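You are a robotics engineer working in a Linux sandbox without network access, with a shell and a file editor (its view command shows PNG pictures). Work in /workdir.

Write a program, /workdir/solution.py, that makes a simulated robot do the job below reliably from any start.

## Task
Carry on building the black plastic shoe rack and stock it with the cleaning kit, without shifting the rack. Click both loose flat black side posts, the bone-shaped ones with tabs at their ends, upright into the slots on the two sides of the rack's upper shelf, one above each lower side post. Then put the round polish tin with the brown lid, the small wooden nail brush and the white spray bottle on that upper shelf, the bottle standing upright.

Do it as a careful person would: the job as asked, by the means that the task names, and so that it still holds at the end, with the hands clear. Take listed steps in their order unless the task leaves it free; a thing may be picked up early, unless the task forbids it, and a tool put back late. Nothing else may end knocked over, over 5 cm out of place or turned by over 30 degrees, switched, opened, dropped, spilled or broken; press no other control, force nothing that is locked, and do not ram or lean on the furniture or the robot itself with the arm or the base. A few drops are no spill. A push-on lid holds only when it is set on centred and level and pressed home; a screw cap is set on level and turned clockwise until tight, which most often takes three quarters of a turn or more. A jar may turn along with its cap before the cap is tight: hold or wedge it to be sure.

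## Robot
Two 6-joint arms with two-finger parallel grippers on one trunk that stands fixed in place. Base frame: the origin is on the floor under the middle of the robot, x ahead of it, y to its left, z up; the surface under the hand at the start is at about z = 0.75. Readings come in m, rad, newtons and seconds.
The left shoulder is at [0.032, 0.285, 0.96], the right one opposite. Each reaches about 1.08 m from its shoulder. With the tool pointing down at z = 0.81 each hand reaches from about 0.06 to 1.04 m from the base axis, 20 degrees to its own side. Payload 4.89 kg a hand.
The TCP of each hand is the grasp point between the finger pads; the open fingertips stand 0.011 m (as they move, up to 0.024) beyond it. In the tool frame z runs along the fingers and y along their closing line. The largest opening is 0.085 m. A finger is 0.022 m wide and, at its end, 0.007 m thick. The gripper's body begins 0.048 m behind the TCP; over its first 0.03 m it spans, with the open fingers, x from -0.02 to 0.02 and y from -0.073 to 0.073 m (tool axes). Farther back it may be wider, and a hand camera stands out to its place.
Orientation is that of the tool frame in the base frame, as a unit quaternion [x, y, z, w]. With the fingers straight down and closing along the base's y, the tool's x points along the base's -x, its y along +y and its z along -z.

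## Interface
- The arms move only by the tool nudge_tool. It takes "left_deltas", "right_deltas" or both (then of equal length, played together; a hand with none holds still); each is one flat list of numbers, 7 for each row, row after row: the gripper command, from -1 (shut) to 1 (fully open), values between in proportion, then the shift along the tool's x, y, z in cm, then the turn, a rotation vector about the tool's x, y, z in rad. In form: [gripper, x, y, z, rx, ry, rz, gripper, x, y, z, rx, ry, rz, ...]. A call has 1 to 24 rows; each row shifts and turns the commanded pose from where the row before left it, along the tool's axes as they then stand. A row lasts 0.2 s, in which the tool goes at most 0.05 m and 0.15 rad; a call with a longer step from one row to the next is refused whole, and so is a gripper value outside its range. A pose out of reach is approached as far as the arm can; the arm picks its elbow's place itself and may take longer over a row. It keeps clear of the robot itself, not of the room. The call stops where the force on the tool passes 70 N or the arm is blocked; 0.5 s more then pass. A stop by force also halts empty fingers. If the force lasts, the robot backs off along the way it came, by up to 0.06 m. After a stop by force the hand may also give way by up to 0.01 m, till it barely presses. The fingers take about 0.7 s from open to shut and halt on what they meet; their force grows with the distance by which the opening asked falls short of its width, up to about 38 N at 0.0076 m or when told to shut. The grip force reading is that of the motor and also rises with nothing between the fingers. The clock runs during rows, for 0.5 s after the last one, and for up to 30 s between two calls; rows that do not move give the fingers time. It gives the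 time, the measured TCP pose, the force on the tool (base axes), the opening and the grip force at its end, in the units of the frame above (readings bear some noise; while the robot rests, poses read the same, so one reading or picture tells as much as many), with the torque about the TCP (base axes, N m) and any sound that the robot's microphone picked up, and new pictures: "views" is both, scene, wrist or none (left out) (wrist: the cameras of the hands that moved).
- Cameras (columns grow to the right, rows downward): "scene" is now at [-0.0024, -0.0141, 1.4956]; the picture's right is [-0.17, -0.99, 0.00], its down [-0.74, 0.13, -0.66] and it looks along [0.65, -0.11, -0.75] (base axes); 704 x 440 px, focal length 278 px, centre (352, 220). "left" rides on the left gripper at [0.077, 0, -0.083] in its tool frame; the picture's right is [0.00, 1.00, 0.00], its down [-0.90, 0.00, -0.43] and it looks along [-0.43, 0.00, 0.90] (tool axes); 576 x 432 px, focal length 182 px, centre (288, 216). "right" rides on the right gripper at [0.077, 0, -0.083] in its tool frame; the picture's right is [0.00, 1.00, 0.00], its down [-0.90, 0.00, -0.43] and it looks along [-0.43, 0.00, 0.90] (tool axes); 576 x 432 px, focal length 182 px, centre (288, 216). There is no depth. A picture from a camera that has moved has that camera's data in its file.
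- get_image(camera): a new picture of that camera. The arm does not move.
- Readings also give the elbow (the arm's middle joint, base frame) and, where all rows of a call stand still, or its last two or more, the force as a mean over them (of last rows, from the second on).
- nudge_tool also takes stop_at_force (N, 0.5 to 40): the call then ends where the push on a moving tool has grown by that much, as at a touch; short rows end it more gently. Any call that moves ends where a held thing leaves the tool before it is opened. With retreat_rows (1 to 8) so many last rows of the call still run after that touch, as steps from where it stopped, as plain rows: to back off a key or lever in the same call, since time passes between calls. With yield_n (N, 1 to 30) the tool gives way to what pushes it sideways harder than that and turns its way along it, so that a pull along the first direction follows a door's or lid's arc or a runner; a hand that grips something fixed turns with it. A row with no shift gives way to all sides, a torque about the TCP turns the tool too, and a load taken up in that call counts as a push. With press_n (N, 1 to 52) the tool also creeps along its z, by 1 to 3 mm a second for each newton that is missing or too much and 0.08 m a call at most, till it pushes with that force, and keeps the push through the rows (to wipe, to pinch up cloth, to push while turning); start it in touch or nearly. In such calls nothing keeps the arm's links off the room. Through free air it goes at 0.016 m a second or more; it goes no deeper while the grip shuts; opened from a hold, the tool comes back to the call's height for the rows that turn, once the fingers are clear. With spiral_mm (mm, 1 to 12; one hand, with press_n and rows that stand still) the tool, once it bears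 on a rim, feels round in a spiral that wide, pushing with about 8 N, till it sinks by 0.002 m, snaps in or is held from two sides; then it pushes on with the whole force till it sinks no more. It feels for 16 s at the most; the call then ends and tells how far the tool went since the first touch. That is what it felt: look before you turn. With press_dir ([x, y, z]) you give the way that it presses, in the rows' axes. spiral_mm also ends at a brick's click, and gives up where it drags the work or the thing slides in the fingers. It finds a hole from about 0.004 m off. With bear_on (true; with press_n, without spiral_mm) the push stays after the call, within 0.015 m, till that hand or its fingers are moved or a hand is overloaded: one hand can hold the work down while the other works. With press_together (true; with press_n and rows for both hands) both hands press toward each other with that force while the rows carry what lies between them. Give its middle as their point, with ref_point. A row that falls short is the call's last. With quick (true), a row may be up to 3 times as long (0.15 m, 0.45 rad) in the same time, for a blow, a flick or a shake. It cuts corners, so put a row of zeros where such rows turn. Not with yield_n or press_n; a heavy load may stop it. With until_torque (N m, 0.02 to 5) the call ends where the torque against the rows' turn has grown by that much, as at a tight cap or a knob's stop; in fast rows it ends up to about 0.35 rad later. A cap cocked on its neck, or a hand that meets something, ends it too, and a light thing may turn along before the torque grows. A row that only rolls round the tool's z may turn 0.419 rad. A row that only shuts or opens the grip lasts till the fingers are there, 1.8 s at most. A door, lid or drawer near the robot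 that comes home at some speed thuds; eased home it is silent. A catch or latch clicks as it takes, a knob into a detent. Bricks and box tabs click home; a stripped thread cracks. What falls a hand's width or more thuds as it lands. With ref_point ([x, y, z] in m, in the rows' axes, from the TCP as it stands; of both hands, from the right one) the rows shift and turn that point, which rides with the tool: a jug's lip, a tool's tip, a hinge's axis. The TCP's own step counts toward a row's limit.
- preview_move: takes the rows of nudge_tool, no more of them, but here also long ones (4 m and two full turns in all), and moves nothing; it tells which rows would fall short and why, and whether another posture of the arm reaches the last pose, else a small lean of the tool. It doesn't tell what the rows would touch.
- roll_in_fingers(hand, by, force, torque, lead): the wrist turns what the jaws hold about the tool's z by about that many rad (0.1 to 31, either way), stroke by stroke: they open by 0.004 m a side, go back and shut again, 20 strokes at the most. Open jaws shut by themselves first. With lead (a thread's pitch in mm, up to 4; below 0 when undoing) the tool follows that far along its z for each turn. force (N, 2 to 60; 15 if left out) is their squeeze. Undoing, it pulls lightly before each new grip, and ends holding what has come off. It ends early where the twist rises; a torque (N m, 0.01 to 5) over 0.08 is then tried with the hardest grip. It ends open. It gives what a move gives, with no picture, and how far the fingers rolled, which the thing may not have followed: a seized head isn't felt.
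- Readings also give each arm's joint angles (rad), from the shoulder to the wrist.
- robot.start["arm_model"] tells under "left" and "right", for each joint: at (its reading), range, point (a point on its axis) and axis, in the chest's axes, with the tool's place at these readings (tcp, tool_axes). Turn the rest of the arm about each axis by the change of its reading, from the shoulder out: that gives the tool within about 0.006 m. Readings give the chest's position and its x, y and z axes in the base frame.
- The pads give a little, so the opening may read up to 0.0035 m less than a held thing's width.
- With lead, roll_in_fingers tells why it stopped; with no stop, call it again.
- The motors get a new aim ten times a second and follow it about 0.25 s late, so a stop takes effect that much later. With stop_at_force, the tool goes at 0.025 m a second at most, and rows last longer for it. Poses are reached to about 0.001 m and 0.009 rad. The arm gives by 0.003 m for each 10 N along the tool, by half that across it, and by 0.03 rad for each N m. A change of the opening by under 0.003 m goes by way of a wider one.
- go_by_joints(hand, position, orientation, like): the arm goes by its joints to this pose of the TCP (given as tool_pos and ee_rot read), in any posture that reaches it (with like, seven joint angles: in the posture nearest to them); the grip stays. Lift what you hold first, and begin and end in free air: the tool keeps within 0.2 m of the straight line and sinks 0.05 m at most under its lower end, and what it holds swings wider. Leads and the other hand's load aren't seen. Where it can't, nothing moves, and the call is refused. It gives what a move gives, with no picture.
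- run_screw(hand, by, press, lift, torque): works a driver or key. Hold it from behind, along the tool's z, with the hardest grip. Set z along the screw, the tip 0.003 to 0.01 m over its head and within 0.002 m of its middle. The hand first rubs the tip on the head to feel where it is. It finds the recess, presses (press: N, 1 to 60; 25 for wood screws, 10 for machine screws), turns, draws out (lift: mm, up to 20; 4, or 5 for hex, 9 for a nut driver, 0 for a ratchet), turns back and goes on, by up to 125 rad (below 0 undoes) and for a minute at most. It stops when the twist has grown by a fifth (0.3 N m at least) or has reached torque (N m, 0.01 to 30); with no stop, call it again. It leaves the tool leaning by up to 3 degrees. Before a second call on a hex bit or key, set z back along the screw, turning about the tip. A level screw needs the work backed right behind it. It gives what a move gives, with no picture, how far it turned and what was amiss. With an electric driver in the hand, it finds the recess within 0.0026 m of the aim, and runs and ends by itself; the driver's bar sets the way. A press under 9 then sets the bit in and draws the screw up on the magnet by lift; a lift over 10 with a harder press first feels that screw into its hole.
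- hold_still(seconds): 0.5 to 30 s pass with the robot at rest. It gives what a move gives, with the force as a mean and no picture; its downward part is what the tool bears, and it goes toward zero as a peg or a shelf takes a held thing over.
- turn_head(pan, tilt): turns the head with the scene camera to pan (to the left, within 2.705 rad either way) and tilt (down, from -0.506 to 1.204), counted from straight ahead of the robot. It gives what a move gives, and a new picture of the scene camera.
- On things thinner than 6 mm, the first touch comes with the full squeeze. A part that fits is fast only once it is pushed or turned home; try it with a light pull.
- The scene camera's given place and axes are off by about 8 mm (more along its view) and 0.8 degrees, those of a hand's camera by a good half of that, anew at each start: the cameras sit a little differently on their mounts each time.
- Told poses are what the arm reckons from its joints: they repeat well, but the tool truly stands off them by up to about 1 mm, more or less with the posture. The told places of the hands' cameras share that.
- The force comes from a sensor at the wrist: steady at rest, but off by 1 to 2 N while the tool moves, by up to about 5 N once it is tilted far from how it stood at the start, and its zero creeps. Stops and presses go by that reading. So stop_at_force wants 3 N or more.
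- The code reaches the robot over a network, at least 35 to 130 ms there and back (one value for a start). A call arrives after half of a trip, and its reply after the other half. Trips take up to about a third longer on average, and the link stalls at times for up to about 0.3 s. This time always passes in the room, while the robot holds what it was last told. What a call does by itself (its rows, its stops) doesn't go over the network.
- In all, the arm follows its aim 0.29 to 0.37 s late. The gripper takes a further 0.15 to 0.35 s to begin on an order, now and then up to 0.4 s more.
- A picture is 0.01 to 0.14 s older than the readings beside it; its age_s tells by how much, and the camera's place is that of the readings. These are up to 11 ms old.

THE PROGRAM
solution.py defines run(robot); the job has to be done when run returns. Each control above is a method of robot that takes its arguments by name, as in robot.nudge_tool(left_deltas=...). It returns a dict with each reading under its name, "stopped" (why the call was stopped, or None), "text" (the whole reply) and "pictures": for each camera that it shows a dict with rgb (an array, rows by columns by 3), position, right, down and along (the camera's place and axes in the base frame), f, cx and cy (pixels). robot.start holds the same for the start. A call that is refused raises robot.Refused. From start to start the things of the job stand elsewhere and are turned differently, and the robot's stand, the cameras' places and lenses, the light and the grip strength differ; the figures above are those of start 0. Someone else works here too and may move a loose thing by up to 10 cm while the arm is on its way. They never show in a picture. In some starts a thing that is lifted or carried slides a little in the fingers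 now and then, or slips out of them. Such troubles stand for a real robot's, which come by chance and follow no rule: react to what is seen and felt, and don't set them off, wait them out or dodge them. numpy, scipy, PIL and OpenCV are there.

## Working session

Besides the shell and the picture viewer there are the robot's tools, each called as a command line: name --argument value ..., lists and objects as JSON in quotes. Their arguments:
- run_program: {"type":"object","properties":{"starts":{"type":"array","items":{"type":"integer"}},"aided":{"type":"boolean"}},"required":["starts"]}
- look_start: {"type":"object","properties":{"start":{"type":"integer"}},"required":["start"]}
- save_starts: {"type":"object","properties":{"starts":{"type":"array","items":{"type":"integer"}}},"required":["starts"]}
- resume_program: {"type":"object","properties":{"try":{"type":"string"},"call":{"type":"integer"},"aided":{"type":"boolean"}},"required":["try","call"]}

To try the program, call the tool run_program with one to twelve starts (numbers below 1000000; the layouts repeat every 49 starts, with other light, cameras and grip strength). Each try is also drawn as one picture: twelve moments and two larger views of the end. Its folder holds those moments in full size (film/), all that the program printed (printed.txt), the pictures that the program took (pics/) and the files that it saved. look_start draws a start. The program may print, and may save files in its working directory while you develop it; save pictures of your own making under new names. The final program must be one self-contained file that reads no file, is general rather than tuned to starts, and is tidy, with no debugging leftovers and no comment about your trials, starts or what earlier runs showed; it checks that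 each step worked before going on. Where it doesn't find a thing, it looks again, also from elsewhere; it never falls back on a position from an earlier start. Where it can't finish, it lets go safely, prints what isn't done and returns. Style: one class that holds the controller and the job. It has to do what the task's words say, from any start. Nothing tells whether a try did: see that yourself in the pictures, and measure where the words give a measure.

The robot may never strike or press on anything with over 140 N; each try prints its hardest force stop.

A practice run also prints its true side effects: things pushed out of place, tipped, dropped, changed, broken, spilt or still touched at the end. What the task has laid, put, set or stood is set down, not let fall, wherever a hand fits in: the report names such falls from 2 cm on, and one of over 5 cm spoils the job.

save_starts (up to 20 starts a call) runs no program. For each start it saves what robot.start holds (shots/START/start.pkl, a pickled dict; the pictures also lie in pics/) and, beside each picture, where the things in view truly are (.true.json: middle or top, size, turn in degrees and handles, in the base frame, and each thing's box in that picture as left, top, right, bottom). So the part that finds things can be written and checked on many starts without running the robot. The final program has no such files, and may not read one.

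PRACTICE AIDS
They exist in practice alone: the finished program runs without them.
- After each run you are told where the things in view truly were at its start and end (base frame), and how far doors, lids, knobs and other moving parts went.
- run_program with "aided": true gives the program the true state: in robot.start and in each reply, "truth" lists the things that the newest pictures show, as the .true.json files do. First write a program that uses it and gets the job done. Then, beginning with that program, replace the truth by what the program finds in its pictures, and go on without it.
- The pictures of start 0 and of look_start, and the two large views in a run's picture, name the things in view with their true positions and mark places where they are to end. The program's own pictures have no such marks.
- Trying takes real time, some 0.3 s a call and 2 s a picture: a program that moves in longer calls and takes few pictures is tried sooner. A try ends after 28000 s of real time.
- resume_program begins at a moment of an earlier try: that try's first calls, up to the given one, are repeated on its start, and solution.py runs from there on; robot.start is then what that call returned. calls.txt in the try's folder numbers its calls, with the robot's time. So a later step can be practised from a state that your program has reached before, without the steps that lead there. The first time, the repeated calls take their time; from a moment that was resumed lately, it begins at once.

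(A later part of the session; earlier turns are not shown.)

```bash
cd /workdir; cat dev/src/a_head.py dev/src/b_geom.py dev/src/c_shapes.py
```

```text
"""Clicks two side posts into a shoe rack's upper shelf and stocks it with the cleaning kit.

Poses are 4x4 matrices in the base frame, lengths are in metres.  Things are found coarsely
by colour and then measured by fitting the outline of a shape model to a close picture.
"""
import collections
import contextlib
import itertools

import cv2
import numpy as np
from scipy.spatial.transform import Rotation

HANDS = ("left", "right")
SIDE = {"left": 1, "right": -1}
OTHER = {"left": "right", "right": "left"}
POSTS = ("left post", "right post")
STEPS = (*POSTS, "tin", "brush", "bottle")
TRIES = 10
TABLE_Z = 0.75
SHELF_Z = TABLE_Z + 0.165
CLUTTER_Z = TABLE_Z + 0.15
FULL_OPENING = 0.085
APPROACH = 0.08
LIFT = 0.04

# Poses from which the left hand looks over the table, as (x, y, z, yaw, lean); the right hand's mirror
# them.  The first is where the hands wait.
VANTAGES = [(0.47, 0.4, 1.18, -40, 22), (0.62, 0.25, 1.15, -115, 10), (0.42, 0.12, 1.2, 0, 22),
            (0.74, 0.33, 1.12, -20, 5), (0.5, 0.3, 1.15, -80, -15)]


# ---------------------------------------------------------------- poses

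def pose(origin=(0, 0, 0), rotvec=(0, 0, 0)):
    result = np.eye(4)
    result[:3, :3] = Rotation.from_rotvec(rotvec).as_matrix()
    result[:3, 3] = origin
    return result


def shift(x=0.0, y=0.0, z=0.0):
    return pose((x, y, z))


def turn(x=0.0, y=0.0, z=0.0):
    """A turn by a rotation vector given in degrees."""
    return pose(rotvec=np.radians([x, y, z]))


def inverse(frame):
    return np.linalg.inv(frame)


def apply(frame, points):
    return np.asarray(points, float) @ frame[:3, :3].T + frame[:3, 3]


def rotvec(frame):
    return Rotation.from_matrix(frame[..., :3, :3]).as_rotvec()


def heading(frame):
    """The direction of a frame's x axis on the table, in degrees."""
    return np.degrees(np.arctan2(frame[1, 0], frame[0, 0]))


def distance(a, b):
    return np.linalg.norm(a[:3, 3] - b[:3, 3])


def angle(a, b):
    return np.degrees(np.linalg.norm(rotvec(inverse(a) @ b)))


def pointing(yaw=0.0, lean=0.0, roll=0.0):
    """Fingers down with the camera behind them, leaning forward and sideways, facing yaw."""
    return turn(z=yaw) @ turn(x=roll) @ turn(y=180 - lean)


def vantage(hand, x, y, z, yaw, lean):
    return shift(x, y * SIDE[hand], z) @ pointing(yaw * SIDE[hand], lean)


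def sweep(start, goal, vias=(), winding=0, span=(0.0, 1.0), step=0.025):
    """Poses from start to goal by way of some points.

    The turn is made over the given span of the way, with so many extra turns about the vertical.
    """
    corners = np.array([start[:3, 3], *vias, goal[:3, 3]])
    along = np.concatenate([[0], np.cumsum(np.linalg.norm(np.diff(corners, axis=0), axis=1) + 1e-9)])
    change = Rotation.from_matrix(goal[:3, :3] @ start[:3, :3].T)
    _, _, z, w = change.as_quat(canonical=True)
    twist = 2 * np.arctan2(z, w) + 2 * np.pi * winding
    swing = (Rotation.from_rotvec([0, 0, -twist]) * change).as_rotvec()
    fine = np.linspace(0, 1, 101)
    turned = np.clip((fine - span[0]) / (span[1] - span[0]), 0, 1)
    effort = np.concatenate([[0], np.cumsum(np.hypot(np.diff(fine) * along[-1], np.diff(turned) * (abs(twist) + np.linalg.norm(swing)) * 0.3))])
    done = np.interp(np.linspace(0, effort[-1], int(effort[-1] / step) + 2), effort, fine)
    turned = np.interp(done, fine, turned)[:, None]
    poses = np.tile(np.eye(4), (len(done), 1, 1))
    poses[:, :3, :3] = (Rotation.from_rotvec(turned * [0, 0, twist])
                        * Rotation.from_rotvec(turned * swing)).as_matrix() @ start[:3, :3]
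    poses[:, :3, 3] = np.column_stack([np.interp(done * along[-1], along, c) for c in corners.T])
    return poses


# ---------------------------------------------------------------- the arms

JOINT_RANGE = np.array([[-2.9, -1.6, 0.22, -1.05, 0.2, -2.98], [2.9, 1.9, 2.75, 4.65, 2.9, 2.98]])
CAMERA_MOUNT = shift(0.077, 0, -0.0831) @ turn(y=-25.475) @ turn(z=90)


def fingertip(opening):
    """How far the fingertips stand beyond the tool point."""
    return 0.0243 - 0.0133 * (opening / FULL_OPENING) ** 2.2


def hand_balls(opening):
    """Balls (x, y, z, radius) that enclose the hand, in the tool frame; the first four are the pads."""
    tip, half = fingertip(opening), opening / 2
    pairs = [(half + 0.003, tip - 0.009, 0.011), (half + 0.004, tip - 0.026, 0.012),
             (half + 0.013, tip - 0.048, 0.018), (0.03 + half * 0.55, -0.063, 0.023)]
    fingers = [(0, side * y, z, radius) for y, z, radius in pairs for side in (1, -1)]
    body = [(0, 0, z, 0.042) for z in (-0.088, -0.12, -0.16, -0.2, -0.24, -0.27)]
    return np.array(fingers + body + [(0.079, 0, -0.088, 0.027), (0.05, 0, -0.11, 0.022)])


def solve_arm(hand, poses):
    """Joint angles for some tool poses, and balls (x, y, z, radius) that enclose the arm there."""
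    mirror = np.array([1, -SIDE[hand], 1])
    base, up = np.array([0.06, -0.42, 0.96]), np.array([0, 0, 1.0])
    x_axis, z_axis, point = (poses[:, :3, i] * mirror for i in (0, 2, 3))
    wrist = point - 0.242 * z_axis - base
    pan = np.arctan2(wrist[:, 1], wrist[:, 0]) - np.arcsin(
        np.minimum(1, 0.134 / np.hypot(wrist[:, 0], wrist[:, 1])))
    out = np.column_stack([np.cos(pan), np.sin(pan), 0 * pan])
    across = np.cross(up, out)
    bend = np.arccos(np.clip(np.sum(z_axis * across, 1), -0.9999, 0.9999))
    link = np.cross(z_axis, across) / np.sin(bend)[:, None]
    hinge = wrist - 0.1 * link
    reach, height = np.sum(hinge * out, 1), hinge[:, 2]
    cosine = (reach ** 2 + height ** 2 - 0.425 ** 2 - 0.392 ** 2) / (2 * 0.425 * 0.392)
    elbow = np.arccos(np.clip(cosine, -1, 1)) - np.maximum(cosine - 1, 0)
    lift = np.arctan2(reach, height) - np.arctan2(0.392 * np.sin(elbow), 0.425 + 0.392 * np.cos(elbow))
    tip = (lift + elbow + np.arctan2(link[:, 2], np.sum(link * out, 1)) + 1.3) % (2 * np.pi) - 1.3
    roll = np.arctan2(np.sum(np.cross(x_axis, link) * z_axis, 1), -np.sum(link * x_axis, 1))
    knee = 0.425 * (np.sin(lift)[:, None] * out + np.cos(lift)[:, None] * up)
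    balls = [(wrist - d * link, 0.046) for d in (0.05, 0.1, 0.135)]
    balls += [(hinge - d * across, 0.047) for d in (0.045, 0.09, 0.135, 0.165)]
    balls += [(t * knee + (1 - t) * (hinge - 0.134 * across), 0.052) for t in np.arange(1, 7) / 7]
    balls += [(knee, 0.07)] + [(t * knee + 0.138 * across, 0.07) for t in (1, 0.8, 0.6, 0.4)]
    balls = [np.column_stack([(centre + base) * mirror, np.full(len(pan), r)]) for centre, r in balls]
    return np.column_stack([pan, lift, elbow, tip, bend, roll]), np.stack(balls, 1)


def place_balls(poses, balls):
    centres = np.einsum("nij,kj->nki", poses[:, :3, :3], balls[:, :3]) + poses[:, None, :3, 3]
    return np.concatenate([centres, np.broadcast_to(balls[:, 3:], centres.shape[:2] + (1,))], 2)


def gap_to_box(balls, frame, corners):
    """Distance from each ball's surface to a box given by its corners in its own frame."""
    local = apply(inverse(frame), balls[..., :3])
    beyond = np.maximum(corners[0] - local, local - corners[-1])
    return np.linalg.norm(np.maximum(beyond, 0), axis=-1) + np.minimum(beyond.max(-1), 0) - balls[..., 3]


def gap_to_balls(balls, others):
    """For some sets of balls, the distance from each ball to the nearest of a matching set of others."""
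    apart = np.linalg.norm(balls[:, :, None, :3] - others[:, None, :, :3], axis=-1)
    return (apart - balls[:, :, None, 3] - others[:, None, :, 3]).min(2)


def room_merit(gaps):
    """How good some gaps are: more room counts for less and less, too little rules a pose out."""
    return np.where(gaps < 0.005, gaps - 1, -0.03 * np.exp(-np.maximum(gaps, 0) / 0.015))


# ---------------------------------------------------------------- shapes
# A shape is a list of convex parts, each given by its corners.  The numbers here are millimetres.

def block(xs, ys, zs):
    return np.array(list(itertools.product(xs, ys, zs))) / 1000


def rounded(half_x, half_y, radius, zs, middle=0.0, steps=5):
    """The corners of a rectangle with round corners at some heights."""
    return np.vstack([block((middle + x, middle - x), (y, -y), zs)
                      for a in np.linspace(0, np.pi / 2, steps)
                      for x, y in [(half_x - radius * (1 - np.cos(a)), half_y - radius * (1 - np.sin(a)))]])


def disc(radius, zs, middle=0.0, steps=7):
    return np.unique(rounded(radius, radius, radius, zs, middle, steps).round(6), axis=0)


def ball_grid(xs, ys, zs, radius):
    return np.column_stack([block(xs, ys, zs), np.full(len(xs) * len(ys) * len(zs), radius / 1000)])


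def move_grid(xs=(0,), ys=(0,), zs=(0,)):
    moves = np.tile(np.eye(4), (len(xs) * len(ys) * len(zs), 1, 1))
    moves[:, :3, 3] = block(xs, ys, zs)
    return moves


# A post's origin lies in the plane of its tabs, with x toward the end that has two of them.
POST_WAIST = [(-65.4, 38.2), (-64, 38.4), (-60, 32.9), (-54, 27.2), (-47, 22.7), (-40, 19.9), (-30, 17.4),
              (-10, 15.7), (15, 15.6), (40, 16.3), (48, 18.2), (54, 20.9), (60, 26.2), (63.5, 33.2), (65.4, 33.2)]
POST = ([np.vstack([block([x], (-half, half), (0.9, 4.0)) for x, half in pair])
         for pair in zip(POST_WAIST, POST_WAIST[1:])]
        + [block((-78.6, -64), (y - 5.7, y + 5.7), (-1.6, 1.6)) for y in (-30.9, 0, 30.9)]
        + [block((64, 79.6), (y - 5.65, y + 5.65), (-1.6, 1.6)) for y in (-15.45, 15.45)])
POST_SHOULDER, TAB_LENGTH = 0.0654, 0.0142

TABLE = [block((-350, 350), (-600, 600), [0])]

# The rack's origin is the middle of its upper shelf; the slots of one side have their own origin.
RACK = [rounded(130, 125, 31, zs, middle=-1) for zs in ((-1.6, -16.2), (-148.7, -163.3))]
SLOTS = [block((x - 6.3, x + 6.3), (-2.55, 2.55), [0]) for x in (-15.45, 15.45)]
SLOT_PLACE = {hand: shift(-0.0546, 0.1197 * SIDE[hand], -0.0005) for hand in HANDS}
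# Two stations of a post on its way in, in its seated frame: clear of the rack, and with the slots in sight.
BESIDE_SLOTS, OVER_SLOTS = shift(x=-0.035, z=0.095), shift(x=-0.033, z=-0.009)
# Where the tabs feel for their slots, one after the other.
PROBES = np.vstack([move_grid(zs=(0, 1.6, -1.6, 3.2, -3.2)), move_grid(ys=(1.2, -1.2), zs=(0.8, -0.8))])

# The other things have their origin in the middle of their foot; the bottle's nozzle points along -x.
LID = [disc(37.5, (14, 22))]
TIN = LID + [disc(35, (0, 14))]
BRUSH_BACK = [np.vstack([rounded(46.7, 17.2, 11, (16, 31.7), steps=4), rounded(44, 14.5, 11, [34.4], steps=4)])]
BRISTLES = [rounded(39, 13, 6, (0, 16), steps=3)]
LABEL = [block((-29.6, 29.6), [-25.3], (14, 105.4))]
BOTTLE = [np.vstack([rounded(39.8, 25, 9, (4, 121), steps=3), disc(20, [164.5], 7.6, 4)]),
          disc(16, (164.5, 220), 7.6, 4),
          np.vstack([block((-46, 40), (-12, 12), [220]), block((-46, 32), (-12, 12), [244])]),
          block((-57, -45), (-9, 9), (223, 240))]

# Edges of the open gripper as its camera sees them, in the tool frame; the other finger mirrors them.
FINGER_EDGES = np.array([
    [7.0, -52.3, 8.5, 6.6, -52.1, 15.0], [7.9, -50.8, 12.7, 4.0, -46.0, 17.7],
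    [6.0, -43.7, 13.8, -8.0, -43.6, 13.7], [-13.0, -43.75, 9.6, -12.5, -43.55, -21.9],
    [3.8, -58.65, -18.3, 4.7, -57.9, -7.5], [2.05, -74.3, -29.9, 4.4, -65.7, -29.3],
    [10.85, -72.6, -61.25, 10.2, -76.15, -38.5], [7.83, -15.7, -46.55, 7.8, -8.8, -46.53],
    [7.85, -7.8, -46.7, 7.83, -1.3, -48.4]]).reshape(-1, 2, 3) / 1000

# For each kind of thing and each way in which it may lie: its pose over the place where it rests, how
# likely that is, the shape that shows, that shape's hue (none if it is dark), the headings at which it
# is looked for, and by what shift and turns a first guess may be off.
Look = collections.namedtuple("Look", "rest odds shape hue headings doubt")
LOOKS = {
    "rack": Look(shift(z=SHELF_Z - TABLE_Z), 1, RACK, None, range(-24, 25, 8), (72, range(-16, 17, 4))),
    "post": Look(shift(z=0.0026), 1, POST, None, range(0, 360, 10), (8, (-4, 0, 4, 176, 180, 184))),
    "tin": Look(shift(), 1, LID, 27, [0], (8, [0])),
    "upturned tin": Look(shift(z=0.022) @ turn(x=180), 0.05, TIN, None, [0], (8, [0])),
    "brush": Look(shift(), 1, BRUSH_BACK, 54, range(0, 180, 15), (8, (-5, 0, 5))),
    "upturned brush": Look(shift(z=0.0344) @ turn(x=180), 0.8, BRUSH_BACK, 54, range(0, 180, 15), (18, (-5, 0, 5))),
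    "sideways brush": Look(shift(y=0.0252, z=0.0172) @ turn(x=90), 0.7, BRUSH_BACK, 54, range(0, 180, 15), (27, (-5, 0, 5))),
    "bottle": Look(shift(), 1, LABEL, -19, range(0, 180, 30), (36, range(0, 360, 15))),
    "flat bottle": Look(shift(x=-0.0597, z=0.025) @ turn(z=-90) @ turn(x=-90), 0.6, LABEL, -19,
                        range(0, 180, 15), (8, (-5, 0, 5))),
    "sideways bottle": Look(shift(x=-0.0597, z=0.04) @ turn(y=90), 0.4, LABEL, -19,
                            range(0, 180, 30), (36, range(0, 360, 15))),
}

# How each is gripped: its width between the pads, the openings on the way to it and from it, the grip's
# sites over the place where it rests, the leans of the hand, and the turns of the hand that leave the
# thing sitting the same in the fingers, each with its cost.
Grip = collections.namedtuple("Grip", "width opening release sites leans turns")
ANY_TURN = dict.fromkeys(range(0, 360, 15), 0)
BRUSH_ENDS = [turn(z=half) @ shift(x=-0.036, z=0.029) for half in (0, 180)]
GRIPS = {
    "post": Grip((0.028, 0.052), 0.066, 0.06, [shift(x=0.015, z=0.0258)], [18], {0: 0}),
    "tin": Grip((0.068, 0.082), 0.085, 0.085, [shift(z=0.02)], (0, 12, 24, 33, -20, -35, -48), ANY_TURN),
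    "upturned tin": Grip((0.064, 0.082), 0.085, 0.085, [shift(z=0.019)], (0, 12, -12), ANY_TURN),
    "brush": Grip((0.028, 0.042), 0.075, 0.055, [shift(z=0.029)], (0, 12, 24, 33, 42, -20, -35, -48),
                  {half + skew: abs(skew) / 1500 for half in (0, 180) for skew in (0, -12, 12, -24, 24, -35, 35)}),
    "upturned brush": Grip((0.028, 0.042), 0.066, 0.055, BRUSH_ENDS, (8, 20, 32), {0: 0}),
    "sideways brush": Grip((0.026, 0.042), 0.066, 0.055, shift(y=0.008) @ BRUSH_ENDS, (8, 20, 32), {0: 0}),
    "bottle": Grip((0.019, 0.031), 0.07, 0.07, [shift(z=0.237)], (0, 20, 32, 44, -20, -32, -44), {0: 0, 180: 0}),
    "flat bottle": Grip((0.073, 0.083), 0.085, 0.085, [shift(x=0.025, z=0.027)], (-30, -10, 15), {0: 0}),
    "sideways bottle": Grip((0.044, 0.055), 0.075, 0.075, [shift(x=0.025, z=0.057)], (-30, -10, 15), {0: 0}),
}
# The grasp with which the other hand takes over a thing that was picked up the wrong way round.
RELAYS = {"tin": turn(z=90) @ shift(z=0.02) @ pointing(), "brush": shift(x=-0.012, z=0.029) @ pointing(lean=20)}

# What a hand holds: the thing's name, its pose in the tool frame, and how it lay when it was gripped.
Load = collections.namedtuple("Load", "name hold lie")

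# Where each thing should go on the upper shelf, in the rack's frame.
SPOTS = {"tin": (-0.075, -0.042), "brush": (-0.012, 0.03), "bottle": (0.05, -0.045)}

# Boxes that a standing thing fills, and balls that enclose it when it is carried.
BOXES = {
    "rack": [block((-131, 129), (-126, 126), (-165, 0))],
    "post": [block((-80, 80), (-39, 39), (-3, 5))],
    "tin": [block((-39, 39), (-27, 27), (0, 23)), block((-27, 27), (-39, 39), (0, 23))],
    "brush": [block((-48, 48), (-18, 18), (0, 34))],
    "bottle": [block((-40, 40), (-26, 26), (0, 170)), block((-58, 58), (-16, 16), (170, 246))],
}
BALLS = {
    "post": np.vstack([ball_grid((-70, 70), (-28, 0, 28), [0], 12), ball_grid((-40, 0, 40), [0], [0], 20)]),
    "tin": np.vstack([ball_grid((-19, 19), (-19, 19), [12], 14), ball_grid((-26, 26), [0], [12], 14),
                      ball_grid([0], (-26, 26), [12], 14)]),
    "brush": ball_grid((-31, -10, 10, 31), [0], [17], 20),
    "bottle": np.vstack([ball_grid((-15, 15), [0], (26, 65, 105, 140), 29), ball_grid((-42, 0, 42), [0], (190, 230), 18)]),
}


def kind(name):
    return name.split()[-1]


def lies(name):
    return [lie for lie in LOOKS if kind(lie) == kind(name)]


def lie_of(name, frame):
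    """The way of lying that a thing's pose comes nearest to."""
    return max(lies(name), key=lambda lie: LOOKS[lie].rest[2, :3] @ frame[2, :3])


def laid(frame, shape):
    return [apply(frame, part) for part in shape]


def second(pair):
    return pair[1]
```

```bash
cd /workdir; cat dev/src/e_class_motion.py
```

```text
class ShoeRackJob:
    """The controller and the job.  A step that goes wrong raises RuntimeError and is tried again."""

    def __init__(self, robot):
        self.robot = robot
        self.state = robot.start
        self.random = np.random.default_rng(0)
        self.grip = dict.fromkeys(HANDS, 1.0)
        self.mounts = dict.fromkeys(HANDS, (np.eye(4), 0.0))
        self.table = self.free = None
        self.things = {}
        self.held = {}
        self.done = []
        self.upset = set()

    # ------------------------------------------------------------ readings and plain moves

    def tool(self, hand):
        return pose(self.state[hand + "_tool_pos"], Rotation.from_quat(self.state[hand + "_ee_rot"]).as_rotvec())

    def opening(self, hand):
        return self.state[hand + "_opening"]

    def nudge(self, hand, rows, **options):
        """Plays rows of (shift in cm, turn in rad); returns why they were stopped, if they were."""
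        for first in range(0, len(rows), 24):
            deltas = [float(v) for row in rows[first:first + 24] for v in (self.grip[hand], *row)]
            self.state = self.robot.nudge_tool(**{hand + "_deltas": deltas}, **options)
            if self.state["stopped"]:
                return self.state["stopped"]
        return None

    def follow(self, hand, poses, rest=2, **options):
        steps = inverse(poses[:-1]) @ poses[1:]
        rows = np.column_stack([100 * steps[:, :3, 3], rotvec(steps)])
        return self.nudge(hand, np.vstack([rows, np.zeros((rest, 6))]), **options)

    def set_grip(self, hand, opening):
        self.grip[hand] = float(np.clip(2 * opening / FULL_OPENING - 1, -1, 1))
        self.nudge(hand, np.zeros((1, 6)))

    def move(self, hand, goal, step=0.02, path=None):
        """Moves through free air, by default in a straight line, and checks that the hand got there."""
        stopped = self.follow(hand, sweep(self.tool(hand), goal, step=step, **(path or {})))
        if not stopped and 0.004 < distance(self.tool(hand), goal) < 0.02:
            stopped = self.feel(hand, goal)
        if hand in self.held and not self.holds(hand):
            raise RuntimeError(f"the {self.held[hand].name} slipped out of the fingers")
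        if stopped or distance(self.tool(hand), goal) > 0.006 or angle(self.tool(hand), goal) > 3:
            raise RuntimeError(f"the {hand} hand did not get through")

    def feel(self, hand, goal, force=4.0, step=0.005):
        """Moves in a straight line till it touches something; tells whether it did."""
        return bool(self.follow(hand, sweep(self.tool(hand), goal, step=step), rest=0, stop_at_force=force))

    # ------------------------------------------------------------ planning

    def surroundings(self):
        """Boxes to keep out of: the robot's platform, what lies behind the table and what beside it."""
        boxes = [((-0.3, -0.6, 0.0), (0.17, 0.6, 0.83))]
        if self.table is not None:
            (near, right), (far, left) = self.table
            boxes += [((far + 0.018, -2, 0), (2, 2, 2)), ((near, left + 0.03, 0), (2, 2, CLUTTER_Z)),
                      ((near, -2, 0), (2, right - 0.03, CLUTTER_Z))]
        return np.array(boxes)

    def clearance(self, hand, poses, opening, load=None, ignore=(), landing=False):
        """For each pose the least gap of arm, hand and load to anything, or to a joint's limit.

        When landing, pads and load may touch what is below.
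        """
        joints, arm = solve_arm(hand, poses)
        own = hand_balls(opening)
        low = np.arange(len(own)) < 4
        if load:
            balls = BALLS[kind(load.name)]
            own = np.vstack([own, place_balls(load.hold[None], balls)[0]])
            low = np.concatenate([low, np.ones(len(balls), bool)])
            ignore = (*ignore, load.name)
        balls = np.concatenate([place_balls(poses, own), arm], 1)
        high = balls[:, ~np.concatenate([low & landing, np.zeros(arm.shape[1], bool)])]
        gaps = [high[..., 2] - high[..., 3] - TABLE_Z, arm[..., 2] - arm[..., 3] - (CLUTTER_Z - 0.03),
                0.15 * (joints - JOINT_RANGE[0]) + 0.008, 0.15 * (JOINT_RANGE[1] - joints) + 0.008]
        gaps += [gap_to_box(balls[:, :-4], np.eye(4), box) for box in self.surroundings()]
        for name, frame in self.things.items():
            if name not in ignore:
                on_top = name == "rack" and poses[:, 2, 3].min() > SHELF_Z
                gaps += [gap_to_box(high if on_top else balls, frame, box) for box in BOXES[kind(name)]]
        gaps.append(gap_to_balls(balls[:, ::2], self.limb(OTHER[hand])[None, 4::2]) - 0.04)
        return np.concatenate(gaps, 1).min(1)

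    def limb(self, hand):
        """Balls that enclose a hand and its arm as they stand."""
        there = self.tool(hand)[None]
        return np.vstack([place_balls(there, hand_balls(self.opening(hand)))[0], solve_arm(hand, there)[1][0]])

    def route(self, hand, start, goal, opening, load=None):
        """Searches for a short path with room around it; returns arguments for sweep, or None."""
        ends = self.clearance(hand, np.array([start, goal]), opening, load)
        least = min(0.012, ends.min() - 0.003)

        def cost(path):
            poses = sweep(start, goal, step=0.02, **path)
            gaps = self.clearance(hand, poses, opening, load)
            jumps = np.abs(np.diff(solve_arm(hand, poses)[0], axis=0)).max()
            fault = np.maximum(least - gaps, 0).sum() + max(jumps - 0.4, 0)
            return (0.02 * len(poses) + 60 * np.sum(np.maximum(0.045 - gaps, 0) ** 2)
                    + (10 + 10 * fault if fault else 0))

        a, b = start[:3, 3], goal[:3, 3]
        paths = [dict(winding=winding, span=span,
                      vias=np.array([[*(a + (b - a) * t)[:2], max(height, (a + (b - a) * t)[2])] for t in (0.1, 0.9)]))
                 for winding in (0, -1, 1) for span in ((0.0, 1.0), (0.25, 0.75)) for height in (0, 1.0, 1.1, 1.2)]
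        costs = [cost(path) for path in paths]
        for attempt in range(400):
            best = int(np.argmin(costs))
            if attempt >= 60 and costs[best] < 10:
                break
            parent = paths[best] if attempt % 2 else paths[self.random.integers(24)]
            span = np.clip(np.add(parent["span"], self.random.normal(0, 0.15, 2)), (0, 0.55), (0.45, 1))
            spread = self.random.choice([0.02, 0.05, 0.12])
            paths.append(dict(parent, span=span, vias=parent["vias"] + self.random.normal(0, spread, (2, 3))))
            costs.append(cost(paths[-1]))
        return paths[int(np.argmin(costs))] if min(costs) < 10 else None

    def travel(self, hand, goal):
        """Takes the hand and what it holds to a pose, around whatever stands in the way."""
        if distance(self.tool(hand), goal) < 0.003 and angle(self.tool(hand), goal) < 1:
            return
        load = self.held.get(hand)
        path = self.route(hand, self.tool(hand), goal, self.opening(hand), load)
        if path is None:
            raise RuntimeError(f"there is no free path for the {hand} hand")
        self.move(hand, goal, step=0.025 if load else 0.04, path=path)

    def park(self, hand):
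        self.travel(hand, vantage(hand, *VANTAGES[0]))

    def pick_room(self, hand, name, grasps):
        """The room that each of some grasps of a thing leaves, on the way in and while lifting."""
        stages = [grasps, grasps @ shift(z=-APPROACH / 2), grasps @ shift(z=-APPROACH), shift(z=LIFT) @ grasps]
        opening = GRIPS[lie_of(name, self.things[name])].opening
        gaps = [self.clearance(hand, poses, opening, ignore=[name], landing=True) for poses in stages]
        return np.min(gaps, 0)

    def seat(self, name):
        """The pose of a post once it is clicked into the slots on its side."""
        side = name.split()[0]
        return self.things["rack"] @ SLOT_PLACE[side] @ shift(z=POST_SHOULDER) @ turn(z=90 * SIDE[side]) @ turn(y=90)

    def clear_sites(self, name):
        """Clear places on the table for a thing, the best first, and how much each is disliked."""
        others = np.array([frame[:2, 3] for other, frame in self.things.items() if other != name])
        spare = np.linalg.norm(self.free[:, None] - others, axis=2).min(1)
        away = np.linalg.norm(self.free - self.things.get(name, self.things["rack"])[:2, 3], axis=1)
        costs = 0.03 * away - 0.3 * np.minimum(spare - 0.25, 0)
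        best = np.argsort(costs)[:20]
        return np.array([shift(*place, TABLE_Z) for place in self.free[best]]), costs[best]

    def places(self, load, aside):
        """The poses in which a load may be left, and how much each is disliked."""
        name, turns = load.name, np.array([turn(z=yaw) for yaw in range(0, 360, 15)])
        if aside:
            sites, costs = self.clear_sites(name)
            sites, costs = (sites[:, None] @ turns).reshape(-1, 4, 4), np.repeat(costs, len(turns))
            return np.vstack([sites @ LOOKS[lie].rest for lie in (kind(name), load.lie)]), np.append(costs, costs + 0.1)
        if kind(name) == "post":
            return self.seat(name)[None], np.zeros(1)
        moves = move_grid(*[(0, -15, 15, -35, 35, -65, 65)] * 2)
        frames = (shift(*SPOTS[name]) @ moves[:, None] @ turns).reshape(-1, 4, 4)
        corners = np.einsum("nij,kj->nki", frames[:, :2, :3], BOXES[name][0]) + frames[:, None, :2, 3]
        frames = frames[(np.abs(corners) < (0.12, 0.113)).all((1, 2))]
        return self.things["rack"] @ frames, 0.3 * np.linalg.norm(frames[:, :2, 3] - SPOTS[name], axis=1)

    def choose_place(self, hand, load, aside=False):
        """The best pose in which to leave a load, and its merit."""
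        frames, costs = self.places(load, aside)
        tools, grip = frames @ inverse(load.hold), GRIPS[load.lie]
        if load.lie == "post" and not aside:
            carried = [frames @ stage @ inverse(load.hold) for stage in (np.eye(4), OVER_SLOTS, BESIDE_SLOTS)]
        else:
            carried = [tools, shift(z=LIFT) @ tools]
        gaps = [self.clearance(hand, poses, grip.width[1], load, landing=True) for poses in carried]
        gaps += [self.clearance(hand, tools @ shift(z=-back), grip.release, ignore=[load.name], landing=True)
                 for back in (0, APPROACH)]
        merits = room_merit(np.min(gaps, 0)) - costs
        return frames[merits.argmax()], merits.max()

    def choose_grasp(self, name, aside=False):
        """The hand and the grasp, in the thing's frame, that leave most room, and the load that results."""
        lie = lie_of(name, self.things[name])
        grip, options = GRIPS[lie], []
        hands = [name.split()[0]] if lie == "post" else HANDS
        for hand, site, lean in itertools.product(hands, inverse(LOOKS[lie].rest) @ grip.sites, grip.leans):
            grasps = np.array([site @ pointing(yaw, lean) for yaw in grip.turns])
            load = Load(name, inverse(site @ pointing(0, lean)), lie)
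            merits = room_merit(self.pick_room(hand, name, self.things[name] @ grasps)) - list(grip.turns.values())
            merit = merits.max() - abs(lean) / 8000
            if merit > -0.5:
                merit += self.choose_place(hand, load, aside or lie != kind(name))[1]
            options.append(((hand, grasps[merits.argmax()], load), merit))
        choice, merit = max(options, key=second)
        return choice if merit > -0.5 else None

    def choose_meeting(self, hand, grasp):
        """A pose in the air at which the other hand can take what a hand holds with a given grasp."""
        frames = np.tile(np.eye(4), (4000, 1, 1))
        frames[:, :3, :3] = Rotation.from_quat(self.random.normal(size=(len(frames), 4))).as_matrix()
        frames[:, :3, 3] = self.random.uniform((0.45, -0.1, 1.0), (0.65, 0.1, 1.15), (len(frames), 3))
        tools = {hand: frames @ inverse(self.held[hand].hold), OTHER[hand]: frames @ grasp}
        gaps = [self.clearance(side, tools[side] @ shift(z=-back), FULL_OPENING) for side in HANDS for back in (0, APPROACH)]
        gaps.append(gap_to_balls(*[solve_arm(side, tools[side])[1] for side in HANDS]).min(1) - 0.08)
        turned = sum(np.linalg.norm(rotvec(inverse(self.tool(side)) @ tools[side]), axis=1) for side in HANDS)
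        merits = room_merit(np.min(gaps, 0)) - turned / 2000
        if merits.max() < -0.5:
            raise RuntimeError("there is no room for the hands to meet")
        return frames[merits.argmax()]

    def choose_rake(self, name):
        """A hand, its pose with one fingertip behind a thing, and a stroke that takes that toward a clear place."""
        frame, options = self.things[name], []
        place = frame @ inverse(LOOKS[lie_of(name, frame)].rest)
        way = (self.clear_sites(name)[0][0] - place)[:3, 3] * (1, 1, 0)
        tips = (place @ move_grid(*[range(-90, 91, 6)] * 2, [5]))[:, :3, 3]
        fingers = np.array([pointing(yaw, lean) @ shift(y=side, z=-fingertip(FULL_OPENING))
                            for yaw in range(0, 360, 15) for lean in (0, 15) for side in (0.046, -0.046)])
        for veer, hand in itertools.product((0, -25, 25, -50, 50), HANDS):
            stroke = apply(turn(z=veer), 0.09 * way / np.linalg.norm(way))
            paths = np.insert(tips[:, None] + np.linspace(0, 0.5, 9)[:, None] * stroke + (0, 0, 0.01), 3, 0, axis=2)
            gaps = gap_to_box(paths, frame, BOXES[kind(name)][0])
            tools = np.vstack([pose(tip) @ fingers for tip in tips[(gaps[:, 0] > 0.012) & (gaps.min(1) < -0.004)]])
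            rooms = np.min([self.clearance(hand, tools, FULL_OPENING, landing=True),
                            self.clearance(hand, pose(stroke) @ tools, FULL_OPENING, ignore=[name], landing=True),
                            self.clearance(hand, tools @ shift(z=-APPROACH), FULL_OPENING)], 0)
            options.append(((hand, tools[rooms.argmax()], pose(stroke)), room_merit(rooms.max()) - abs(veer) / 3000))
        choice, merit = max(options, key=second)
        if merit < -0.5:
            raise RuntimeError(f"there is no room to reach the {name}")
        return choice
```

```bash
cd /workdir; cat dev/src/f_class_job.py
```

```text
    # ------------------------------------------------------------ looking

    def view(self, hand):
        """A picture from a hand, in which the robot's own parts are marked as hidden."""
        picture = self.robot.get_image(camera=hand)["pictures"][hand]
        if self.opening(hand) > FULL_OPENING - 0.001 and self.mounts[hand][1] < 0.95:
            self.mounts[hand] = max(self.mounts[hand], mount_error(make_view(picture)), key=second)
        view = make_view(picture, self.mounts[hand][0])
        hide_balls(view, np.vstack([np.delete(self.limb(hand), [14, 15], 0), self.limb(OTHER[hand])]))
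        return view

    def sight(self, view, what, level, centre, reach):
        """Sightings of a kind of thing, the best first; of one that may have fallen over, in any way of lying."""
        ways = lies(what) if what in self.upset and what not in self.done else [what]
        return sorted((s for lie in ways for s in find(view, lie, level, centre, reach)), key=second, reverse=True)

    def on_table(self, view, what, centre=None, reach=0.16):
        """Sightings on the table, near a point or anywhere."""
        if centre is None:
            centre, reach = self.table.mean(0), np.ptp(self.table, axis=0).max() / 2
        if what != "rack":
            view = dict(view, hidden=view["hidden"] | cover(view, self.things["rack"], BOXES["rack"]))
        return [(frame, quality) for frame, quality in self.sight(view, what, TABLE_Z, centre, reach)
                if np.all(frame[:2, 3] > self.table[0] - 0.01) and np.all(frame[:2, 3] < self.table[1] + 0.01)]

    def on_shelf(self, view, what):
        rack = self.things["rack"]
        return [(frame, quality) for frame, quality in self.sight(view, what, SHELF_Z, rack[:2, 3], 0.15)
                if np.abs(apply(inverse(rack), frame[:3, 3])[:2]).max() < 0.13]

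    def survey(self, wanted):
        """Finds the rack and the loose things, from further places as long as a wanted one is missing."""
        for hand in HANDS:
            self.park(hand)
        views = [self.view(hand) for hand in HANDS]
        if self.table is None:
            frame, found = max(map(find_table, views), key=second)
            if found < 0.3:
                raise RuntimeError("the table does not show")
            self.table = apply(frame, TABLE[0][[0, -1]])[:, :2]
        self.free = clear_places(views, self.table)
        sightings = collections.defaultdict(list)
        found = self.take_stock(views, views, sightings)
        for place, hand in itertools.product(VANTAGES[1:], HANDS):
            goal = vantage(hand, *place)
            if not set(wanted) <= found and self.clearance(hand, goal[None], FULL_OPENING)[0] > 0.02:
                self.travel(hand, goal)
                views.append(self.view(hand))
                found = self.take_stock(views[-1:], views, sightings)
                self.park(hand)
        if not set(wanted) <= found:
            self.upset |= set(wanted) - found
            raise RuntimeError("not found: " + ", ".join(sorted(set(wanted) - found)))

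    def take_stock(self, fresh, views, sightings):
        """Adds what the fresh ones of some views show to the sightings and notes the best; returns the names found."""
        sightings["rack"] += [sighting for view in fresh for sighting in self.on_table(view, "rack")]
        if sightings["rack"]:
            rack = max(sightings["rack"], key=second)[0]
            if "rack" not in self.things or distance(rack, self.things["rack"]) > 0.02:
                self.things["rack"] = rack
        if "rack" not in self.things:
            return set()
        for view, what in itertools.product(fresh, ("post", *SPOTS)):
            sightings[what] += self.on_table(view, what)
            if what in SPOTS and what not in self.done and all(post in self.done for post in POSTS):
                sightings[what] += self.on_shelf(view, what)
        found = {name: max(sightings[name], key=second)[0] for name in SPOTS if sightings[name]}
        if "bottle" in found:
            found["bottle"], _ = max(sightings["bottle"], key=lambda seen: seen[1] * head_shows(views, seen[0]) ** 6)
        posts = []
        for frame, _ in sorted(sightings["post"], key=second, reverse=True):
            if all(distance(frame, other) > 0.04 for other in posts):
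                posts.append(frame)
        loose = [name for name in POSTS if name not in self.done]
        posts = sorted(posts[:len(loose)], key=lambda frame: -frame[1, 3])
        if len(posts) == len(loose):
            found.update(zip(loose, posts))
        self.things.update(found)
        self.done = [name for name in self.done if name not in found]
        return {"rack", *found}

    def look_closely(self, hand, name):
        """Measures a thing from nearby."""
        view, old = self.view(hand), self.things[name]
        if name == "bottle":
            frame, found, seen = fit_bottle(view, old)
            sightings = [(frame, found)] if found > (0.6 if old[2, 2] > 0.9 else 0.45) and seen > 0.4 else []
        elif old[2, 3] > SHELF_Z - 0.01:
            sightings = self.on_shelf(view, kind(name))
        else:
            sightings = self.on_table(view, kind(name), old[:2, 3])
        if not sightings:
            raise RuntimeError(f"the {name} is not where it was")
        frame = sightings[0][0]
        if name in SPOTS and abs(frame[2, 2]) > 0.9 and angle(frame, old) > 90:
            frame = frame @ turn(z=180)
        self.things[name] = frame

    def holds(self, hand):
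        if hand not in self.held:
            return False
        narrowest, widest = GRIPS[self.held[hand].lie].width
        return narrowest < self.opening(hand) < widest

    def measure_post(self, hand, view, gain=0.2):
        """Measures how the post sits in the fingers; returns the share of its outline that was found.

        The former measure stands unless a new one matches the picture better by some gain.
        """
        before = view["tool"] @ self.held[hand].hold
        pivot = GRIPS["post"].sites[0] @ shift(z=-0.0246)
        moves = move_grid(np.arange(-15, 15.1, 0.75), [0], np.arange(-5, 5.1, 0.5))
        guesses = sorted((scan(view, view["rgb"], POST, before @ pivot @ turn(y=pitch) @ inverse(pivot), moves,
                               signed=False, strong=20) for pitch in np.arange(-12, 12.1, 1.5)), key=second)
        frame, found, _ = max((fit(view, view["rgb"], POST, guess, (3, 2, 3, 3, 4, 3), signed=False, faint=3)
                               for guess in [before] + [guess for guess, _ in guesses[-5:]]), key=second)
        _, unmoved, _ = fit(view, view["rgb"], POST, before, (0.1,) * 6, (2,), signed=False, faint=3)
        if found > max(0.6, unmoved + gain):
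            self.held[hand] = self.held[hand]._replace(hold=inverse(view["tool"]) @ frame)
        return max(found, unmoved)

    def measure_slots(self, hand, view):
        """Corrects the rack's pose by where the slots show under the held post; tells how well they do."""
        name, hold, _ = self.held[hand]
        view = dict(view, hidden=view["hidden"] | cover(view, view["tool"] @ hold, POST))
        image = np.sqrt(220 * view["grey"])
        slots = self.things["rack"] @ SLOT_PLACE[name.split()[0]]
        guess, _ = scan(view, image, SLOTS, slots, move_grid(*[np.arange(-12, 12.1, 0.5)] * 2), gap=1.2, strong=15)
        frame, found, seen = fit(view, image, SLOTS, guess, (2, 2, 0, 0, 0, 0), (2, 2, 2), faint=3)
        if found * seen > 0.55:
            self.things["rack"] = frame @ inverse(slots) @ self.things["rack"]
        return found * seen

    # ------------------------------------------------------------ handling

    def pick(self, name, aside=False):
        """Looks at a thing from close by, grips and lifts it; returns the hand, or None if there is no room."""
        for _ in range(4):
            choice = self.choose_grasp(name, aside)
            if choice is None:
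                return None
            hand, grasp, load = choice
            planned = self.things[name]
            self.park(OTHER[hand])
            self.travel(hand, planned @ grasp @ shift(z=-APPROACH))
            self.look_closely(hand, name)
            goal = self.things[name] @ grasp
            if (distance(planned, self.things[name]) < 0.02 and angle(planned, self.things[name]) < 15
                    and self.pick_room(hand, name, goal[None])[0] > 0.003):
                break
        else:
            raise RuntimeError(f"the {name} does not stay in one place")
        self.take(hand, goal, load)
        self.move(hand, shift(z=LIFT) @ self.tool(hand), step=0.01)
        del self.things[name]
        if load.lie == "post":
            self.measure_post(hand, self.view(hand), gain=-1)
        return hand

    def take(self, hand, goal, load):
        """Feels the last of the way to a grasp and shuts the fingers there."""
        self.upset.add(load.name)
        self.set_grip(hand, GRIPS[load.lie].opening)
        self.move(hand, goal @ shift(z=-0.055))
        if self.feel(hand, goal):
            raise RuntimeError(f"the fingers met something on the way to the {load.name}")
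        self.set_grip(hand, 0)
        self.held[hand] = load
        if not self.holds(hand):
            raise RuntimeError(f"the {load.name} is not in the fingers")

    def let_go(self, hand):
        """Opens the fingers and draws them back."""
        load = self.held.pop(hand)
        self.things[load.name] = self.tool(hand) @ load.hold
        self.set_grip(hand, GRIPS[load.lie].release)
        self.move(hand, self.tool(hand) @ shift(z=-APPROACH), step=0.01)
        self.set_grip(hand, FULL_OPENING)

    def pass_over(self, hand):
        """Gives a thing that was picked up the wrong way round to the other hand; returns that hand."""
        name, hold, _ = self.held[hand]
        grasp = max((turn(z=half) @ RELAYS[name] for half in (0, 180)), key=lambda g: distance(g, inverse(hold)))
        for side in HANDS:
            self.park(side)
        self.travel(hand, self.choose_meeting(hand, grasp) @ inverse(hold))
        goal = self.tool(hand) @ hold @ grasp
        self.travel(OTHER[hand], goal @ shift(z=-APPROACH))
        self.take(OTHER[hand], goal, Load(name, inverse(grasp), name))
        self.let_go(hand)
        self.park(hand)
        return OTHER[hand]

    def set_down(self, hand, aside=False):
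        """Lowers what a hand holds till the shelf, or a clear part of the table, bears it."""
        name, hold, _ = self.held[hand]
        place, merit = self.choose_place(hand, self.held[hand], aside)
        if merit < -0.5:
            raise RuntimeError(f"there is no room to set the {name} down")
        goal = place @ inverse(hold)
        self.travel(hand, shift(z=LIFT) @ goal)
        for _ in range(3):
            touched = self.feel(hand, shift(z=-0.012) @ goal, force=3, step=0.002)
            if not touched or not self.holds(hand):
                raise RuntimeError(f"the {name} did not come to rest")
            if self.tool(hand)[2, 3] < goal[2, 3] + 0.004:
                break
        self.let_go(hand)
        self.things[name] = place

    def station(self, hand, offset):
        """The pose of a hand in which its post is off its seat by some offset."""
        name, hold, _ = self.held[hand]
        return self.seat(name) @ offset @ inverse(hold)

    def above_seat(self, hand):
        return self.tool(hand)[2, 3] - self.station(hand, np.eye(4))[2, 3]

    def start_tabs(self, hand):
        """Lines the held post's tabs up with their slots and lowers them in; tells whether they entered."""
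        for offset, go in ((BESIDE_SLOTS, self.travel), (OVER_SLOTS, self.move)):
            if self.choose_place(hand, self.held[hand])[1] < -0.5:
                return False
            go(hand, self.station(hand, offset))
            view = self.view(hand)
            if self.measure_post(hand, view) < 0.6:
                return False
        if self.measure_slots(hand, view) < 0.55:
            return False
        for probe in PROBES:
            for height in (0.007, 0.004):
                self.move(hand, self.station(hand, probe @ shift(x=-TAB_LENGTH - height)))
            self.feel(hand, self.station(hand, probe @ shift(x=-0.006)), force=3, step=0.001)
            if self.above_seat(hand) < 0.009:
                return self.holds(hand)
        return False

    def click_in(self, hand):
        """Presses the held post home in its slots.  One that won't go in is laid down for a new grip."""
        name = self.held[hand].name
        if not self.start_tabs(hand):
            self.recover()
            if hand in self.held:
                self.set_down(hand, aside=True)
            raise RuntimeError(f"the tabs of the {name} did not enter their slots")
        for force in (20, 30):
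            self.nudge(hand, np.zeros((10, 6)), press_n=force, spiral_mm=2, press_dir=(-self.tool(hand)[2, :3]).tolist())
            if "snap" in self.state["text"]:
                break
            self.measure_post(hand, self.view(hand))
        if self.above_seat(hand) > 0.0025:
            raise RuntimeError(f"the {name} did not click in")
        self.let_go(hand)
        self.things[name] = self.seat(name)
        view = self.view(hand)
        if fit(view, view["rgb"], POST, self.seat(name), (1, 1, 1, 1, 1, 1), signed=False, faint=3)[1] < 0.5:
            raise RuntimeError(f"the {name} does not stand in its slots")

    def rake(self, name):
        """Draws a low thing into the open with a fingertip."""
        planned = self.things[name]
        hand, goal, stroke = self.choose_rake(name)
        self.park(OTHER[hand])
        self.travel(hand, goal @ shift(z=-APPROACH))
        self.look_closely(hand, name)
        if distance(planned, self.things[name]) < 0.015 and angle(planned, self.things[name]) < 15:
            goal = self.things[name] @ inverse(planned) @ goal
            if not self.feel(hand, goal):
                self.feel(hand, stroke @ goal, force=8)
            self.move(hand, self.tool(hand) @ shift(z=-APPROACH))

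    # ------------------------------------------------------------ the job

    def make_room(self, name):
        """Sets aside what keeps the hands from a thing, or else draws the thing into the open."""
        for other in self.things.keys() - {name, "rack", *self.done}:
            frame = self.things.pop(other)
            helps = self.choose_grasp(name)
            self.things[other] = frame
            hand = helps and self.pick(other, aside=True)
            if hand:
                return self.set_down(hand, aside=True)
        if self.things[name][2, 3] > SHELF_Z - 0.01 or lie_of(name, self.things[name]) == "bottle":
            raise RuntimeError(f"there is no room to grip the {name}")
        return self.rake(name)

    def do(self, name):
        """Brings one thing to its place, from wherever it is."""
        if not self.held:
            self.survey(["rack", name] + ["bottle"] * ("bottle" not in self.done))
            if not self.pick(name):
                return self.make_room(name)
        hand = next(iter(self.held))
        if self.held[hand].lie != name == self.held[hand].name and name in RELAYS:
            hand = self.pass_over(hand)
        if self.held[hand].name != name or self.held[hand].lie != kind(name):
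            return self.set_down(hand, aside=True)
        if kind(name) == "post":
            self.click_in(hand)
        else:
            self.set_down(hand)
            self.look_closely(hand, name)
            if lie_of(name, self.things[name]) != name:
                raise RuntimeError(f"the {name} has fallen over")
        self.done.append(name)

    def recover(self):
        """Gets the hands clear of whatever they were at."""
        for hand in sorted(HANDS, key=self.holds):
            if self.holds(hand):
                self.feel(hand, shift(z=0.03) @ self.tool(hand), force=8)
            elif distance(self.tool(hand), vantage(hand, *VANTAGES[0])) > 0.05:
                self.held.pop(hand, None)
                self.set_grip(hand, max(0.06, self.opening(hand) + 0.01))
                back = self.tool(hand) @ shift(z=-0.06)
                before, after = self.clearance(hand, np.array([self.tool(hand), back]), FULL_OPENING)
                if before < 0.03 and after > min(before, 0.01):
                    self.feel(hand, back, force=8)
                self.set_grip(hand, FULL_OPENING)

    def attempt(self, action, *arguments):
        """Runs a step; if it goes wrong, says so and gets clear."""
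        try:
            action(*arguments)
        except (RuntimeError, self.robot.Refused) as trouble:
            print(trouble)
            with contextlib.suppress(self.robot.Refused):
                self.recover()

    def run(self):
        tries = collections.Counter()
        while len(self.done) < len(STEPS):
            name = next(name for name in STEPS if name not in self.done)
            tries[name] += 1
            if tries[name] > TRIES:
                break
            self.attempt(self.do, name)
            if len(self.done) == len(STEPS):
                self.attempt(self.survey, ["rack"])
        for hand in list(self.held):
            self.attempt(self.set_down, hand, True)
        for hand in HANDS:
            self.attempt(self.park, hand)
        left = [name for name in STEPS if name not in self.done]
        print("not done: " + ", ".join(left) if left else "both posts are clicked in and the kit is on the shelf")


def run(robot):
    ShoeRackJob(robot).run()
```

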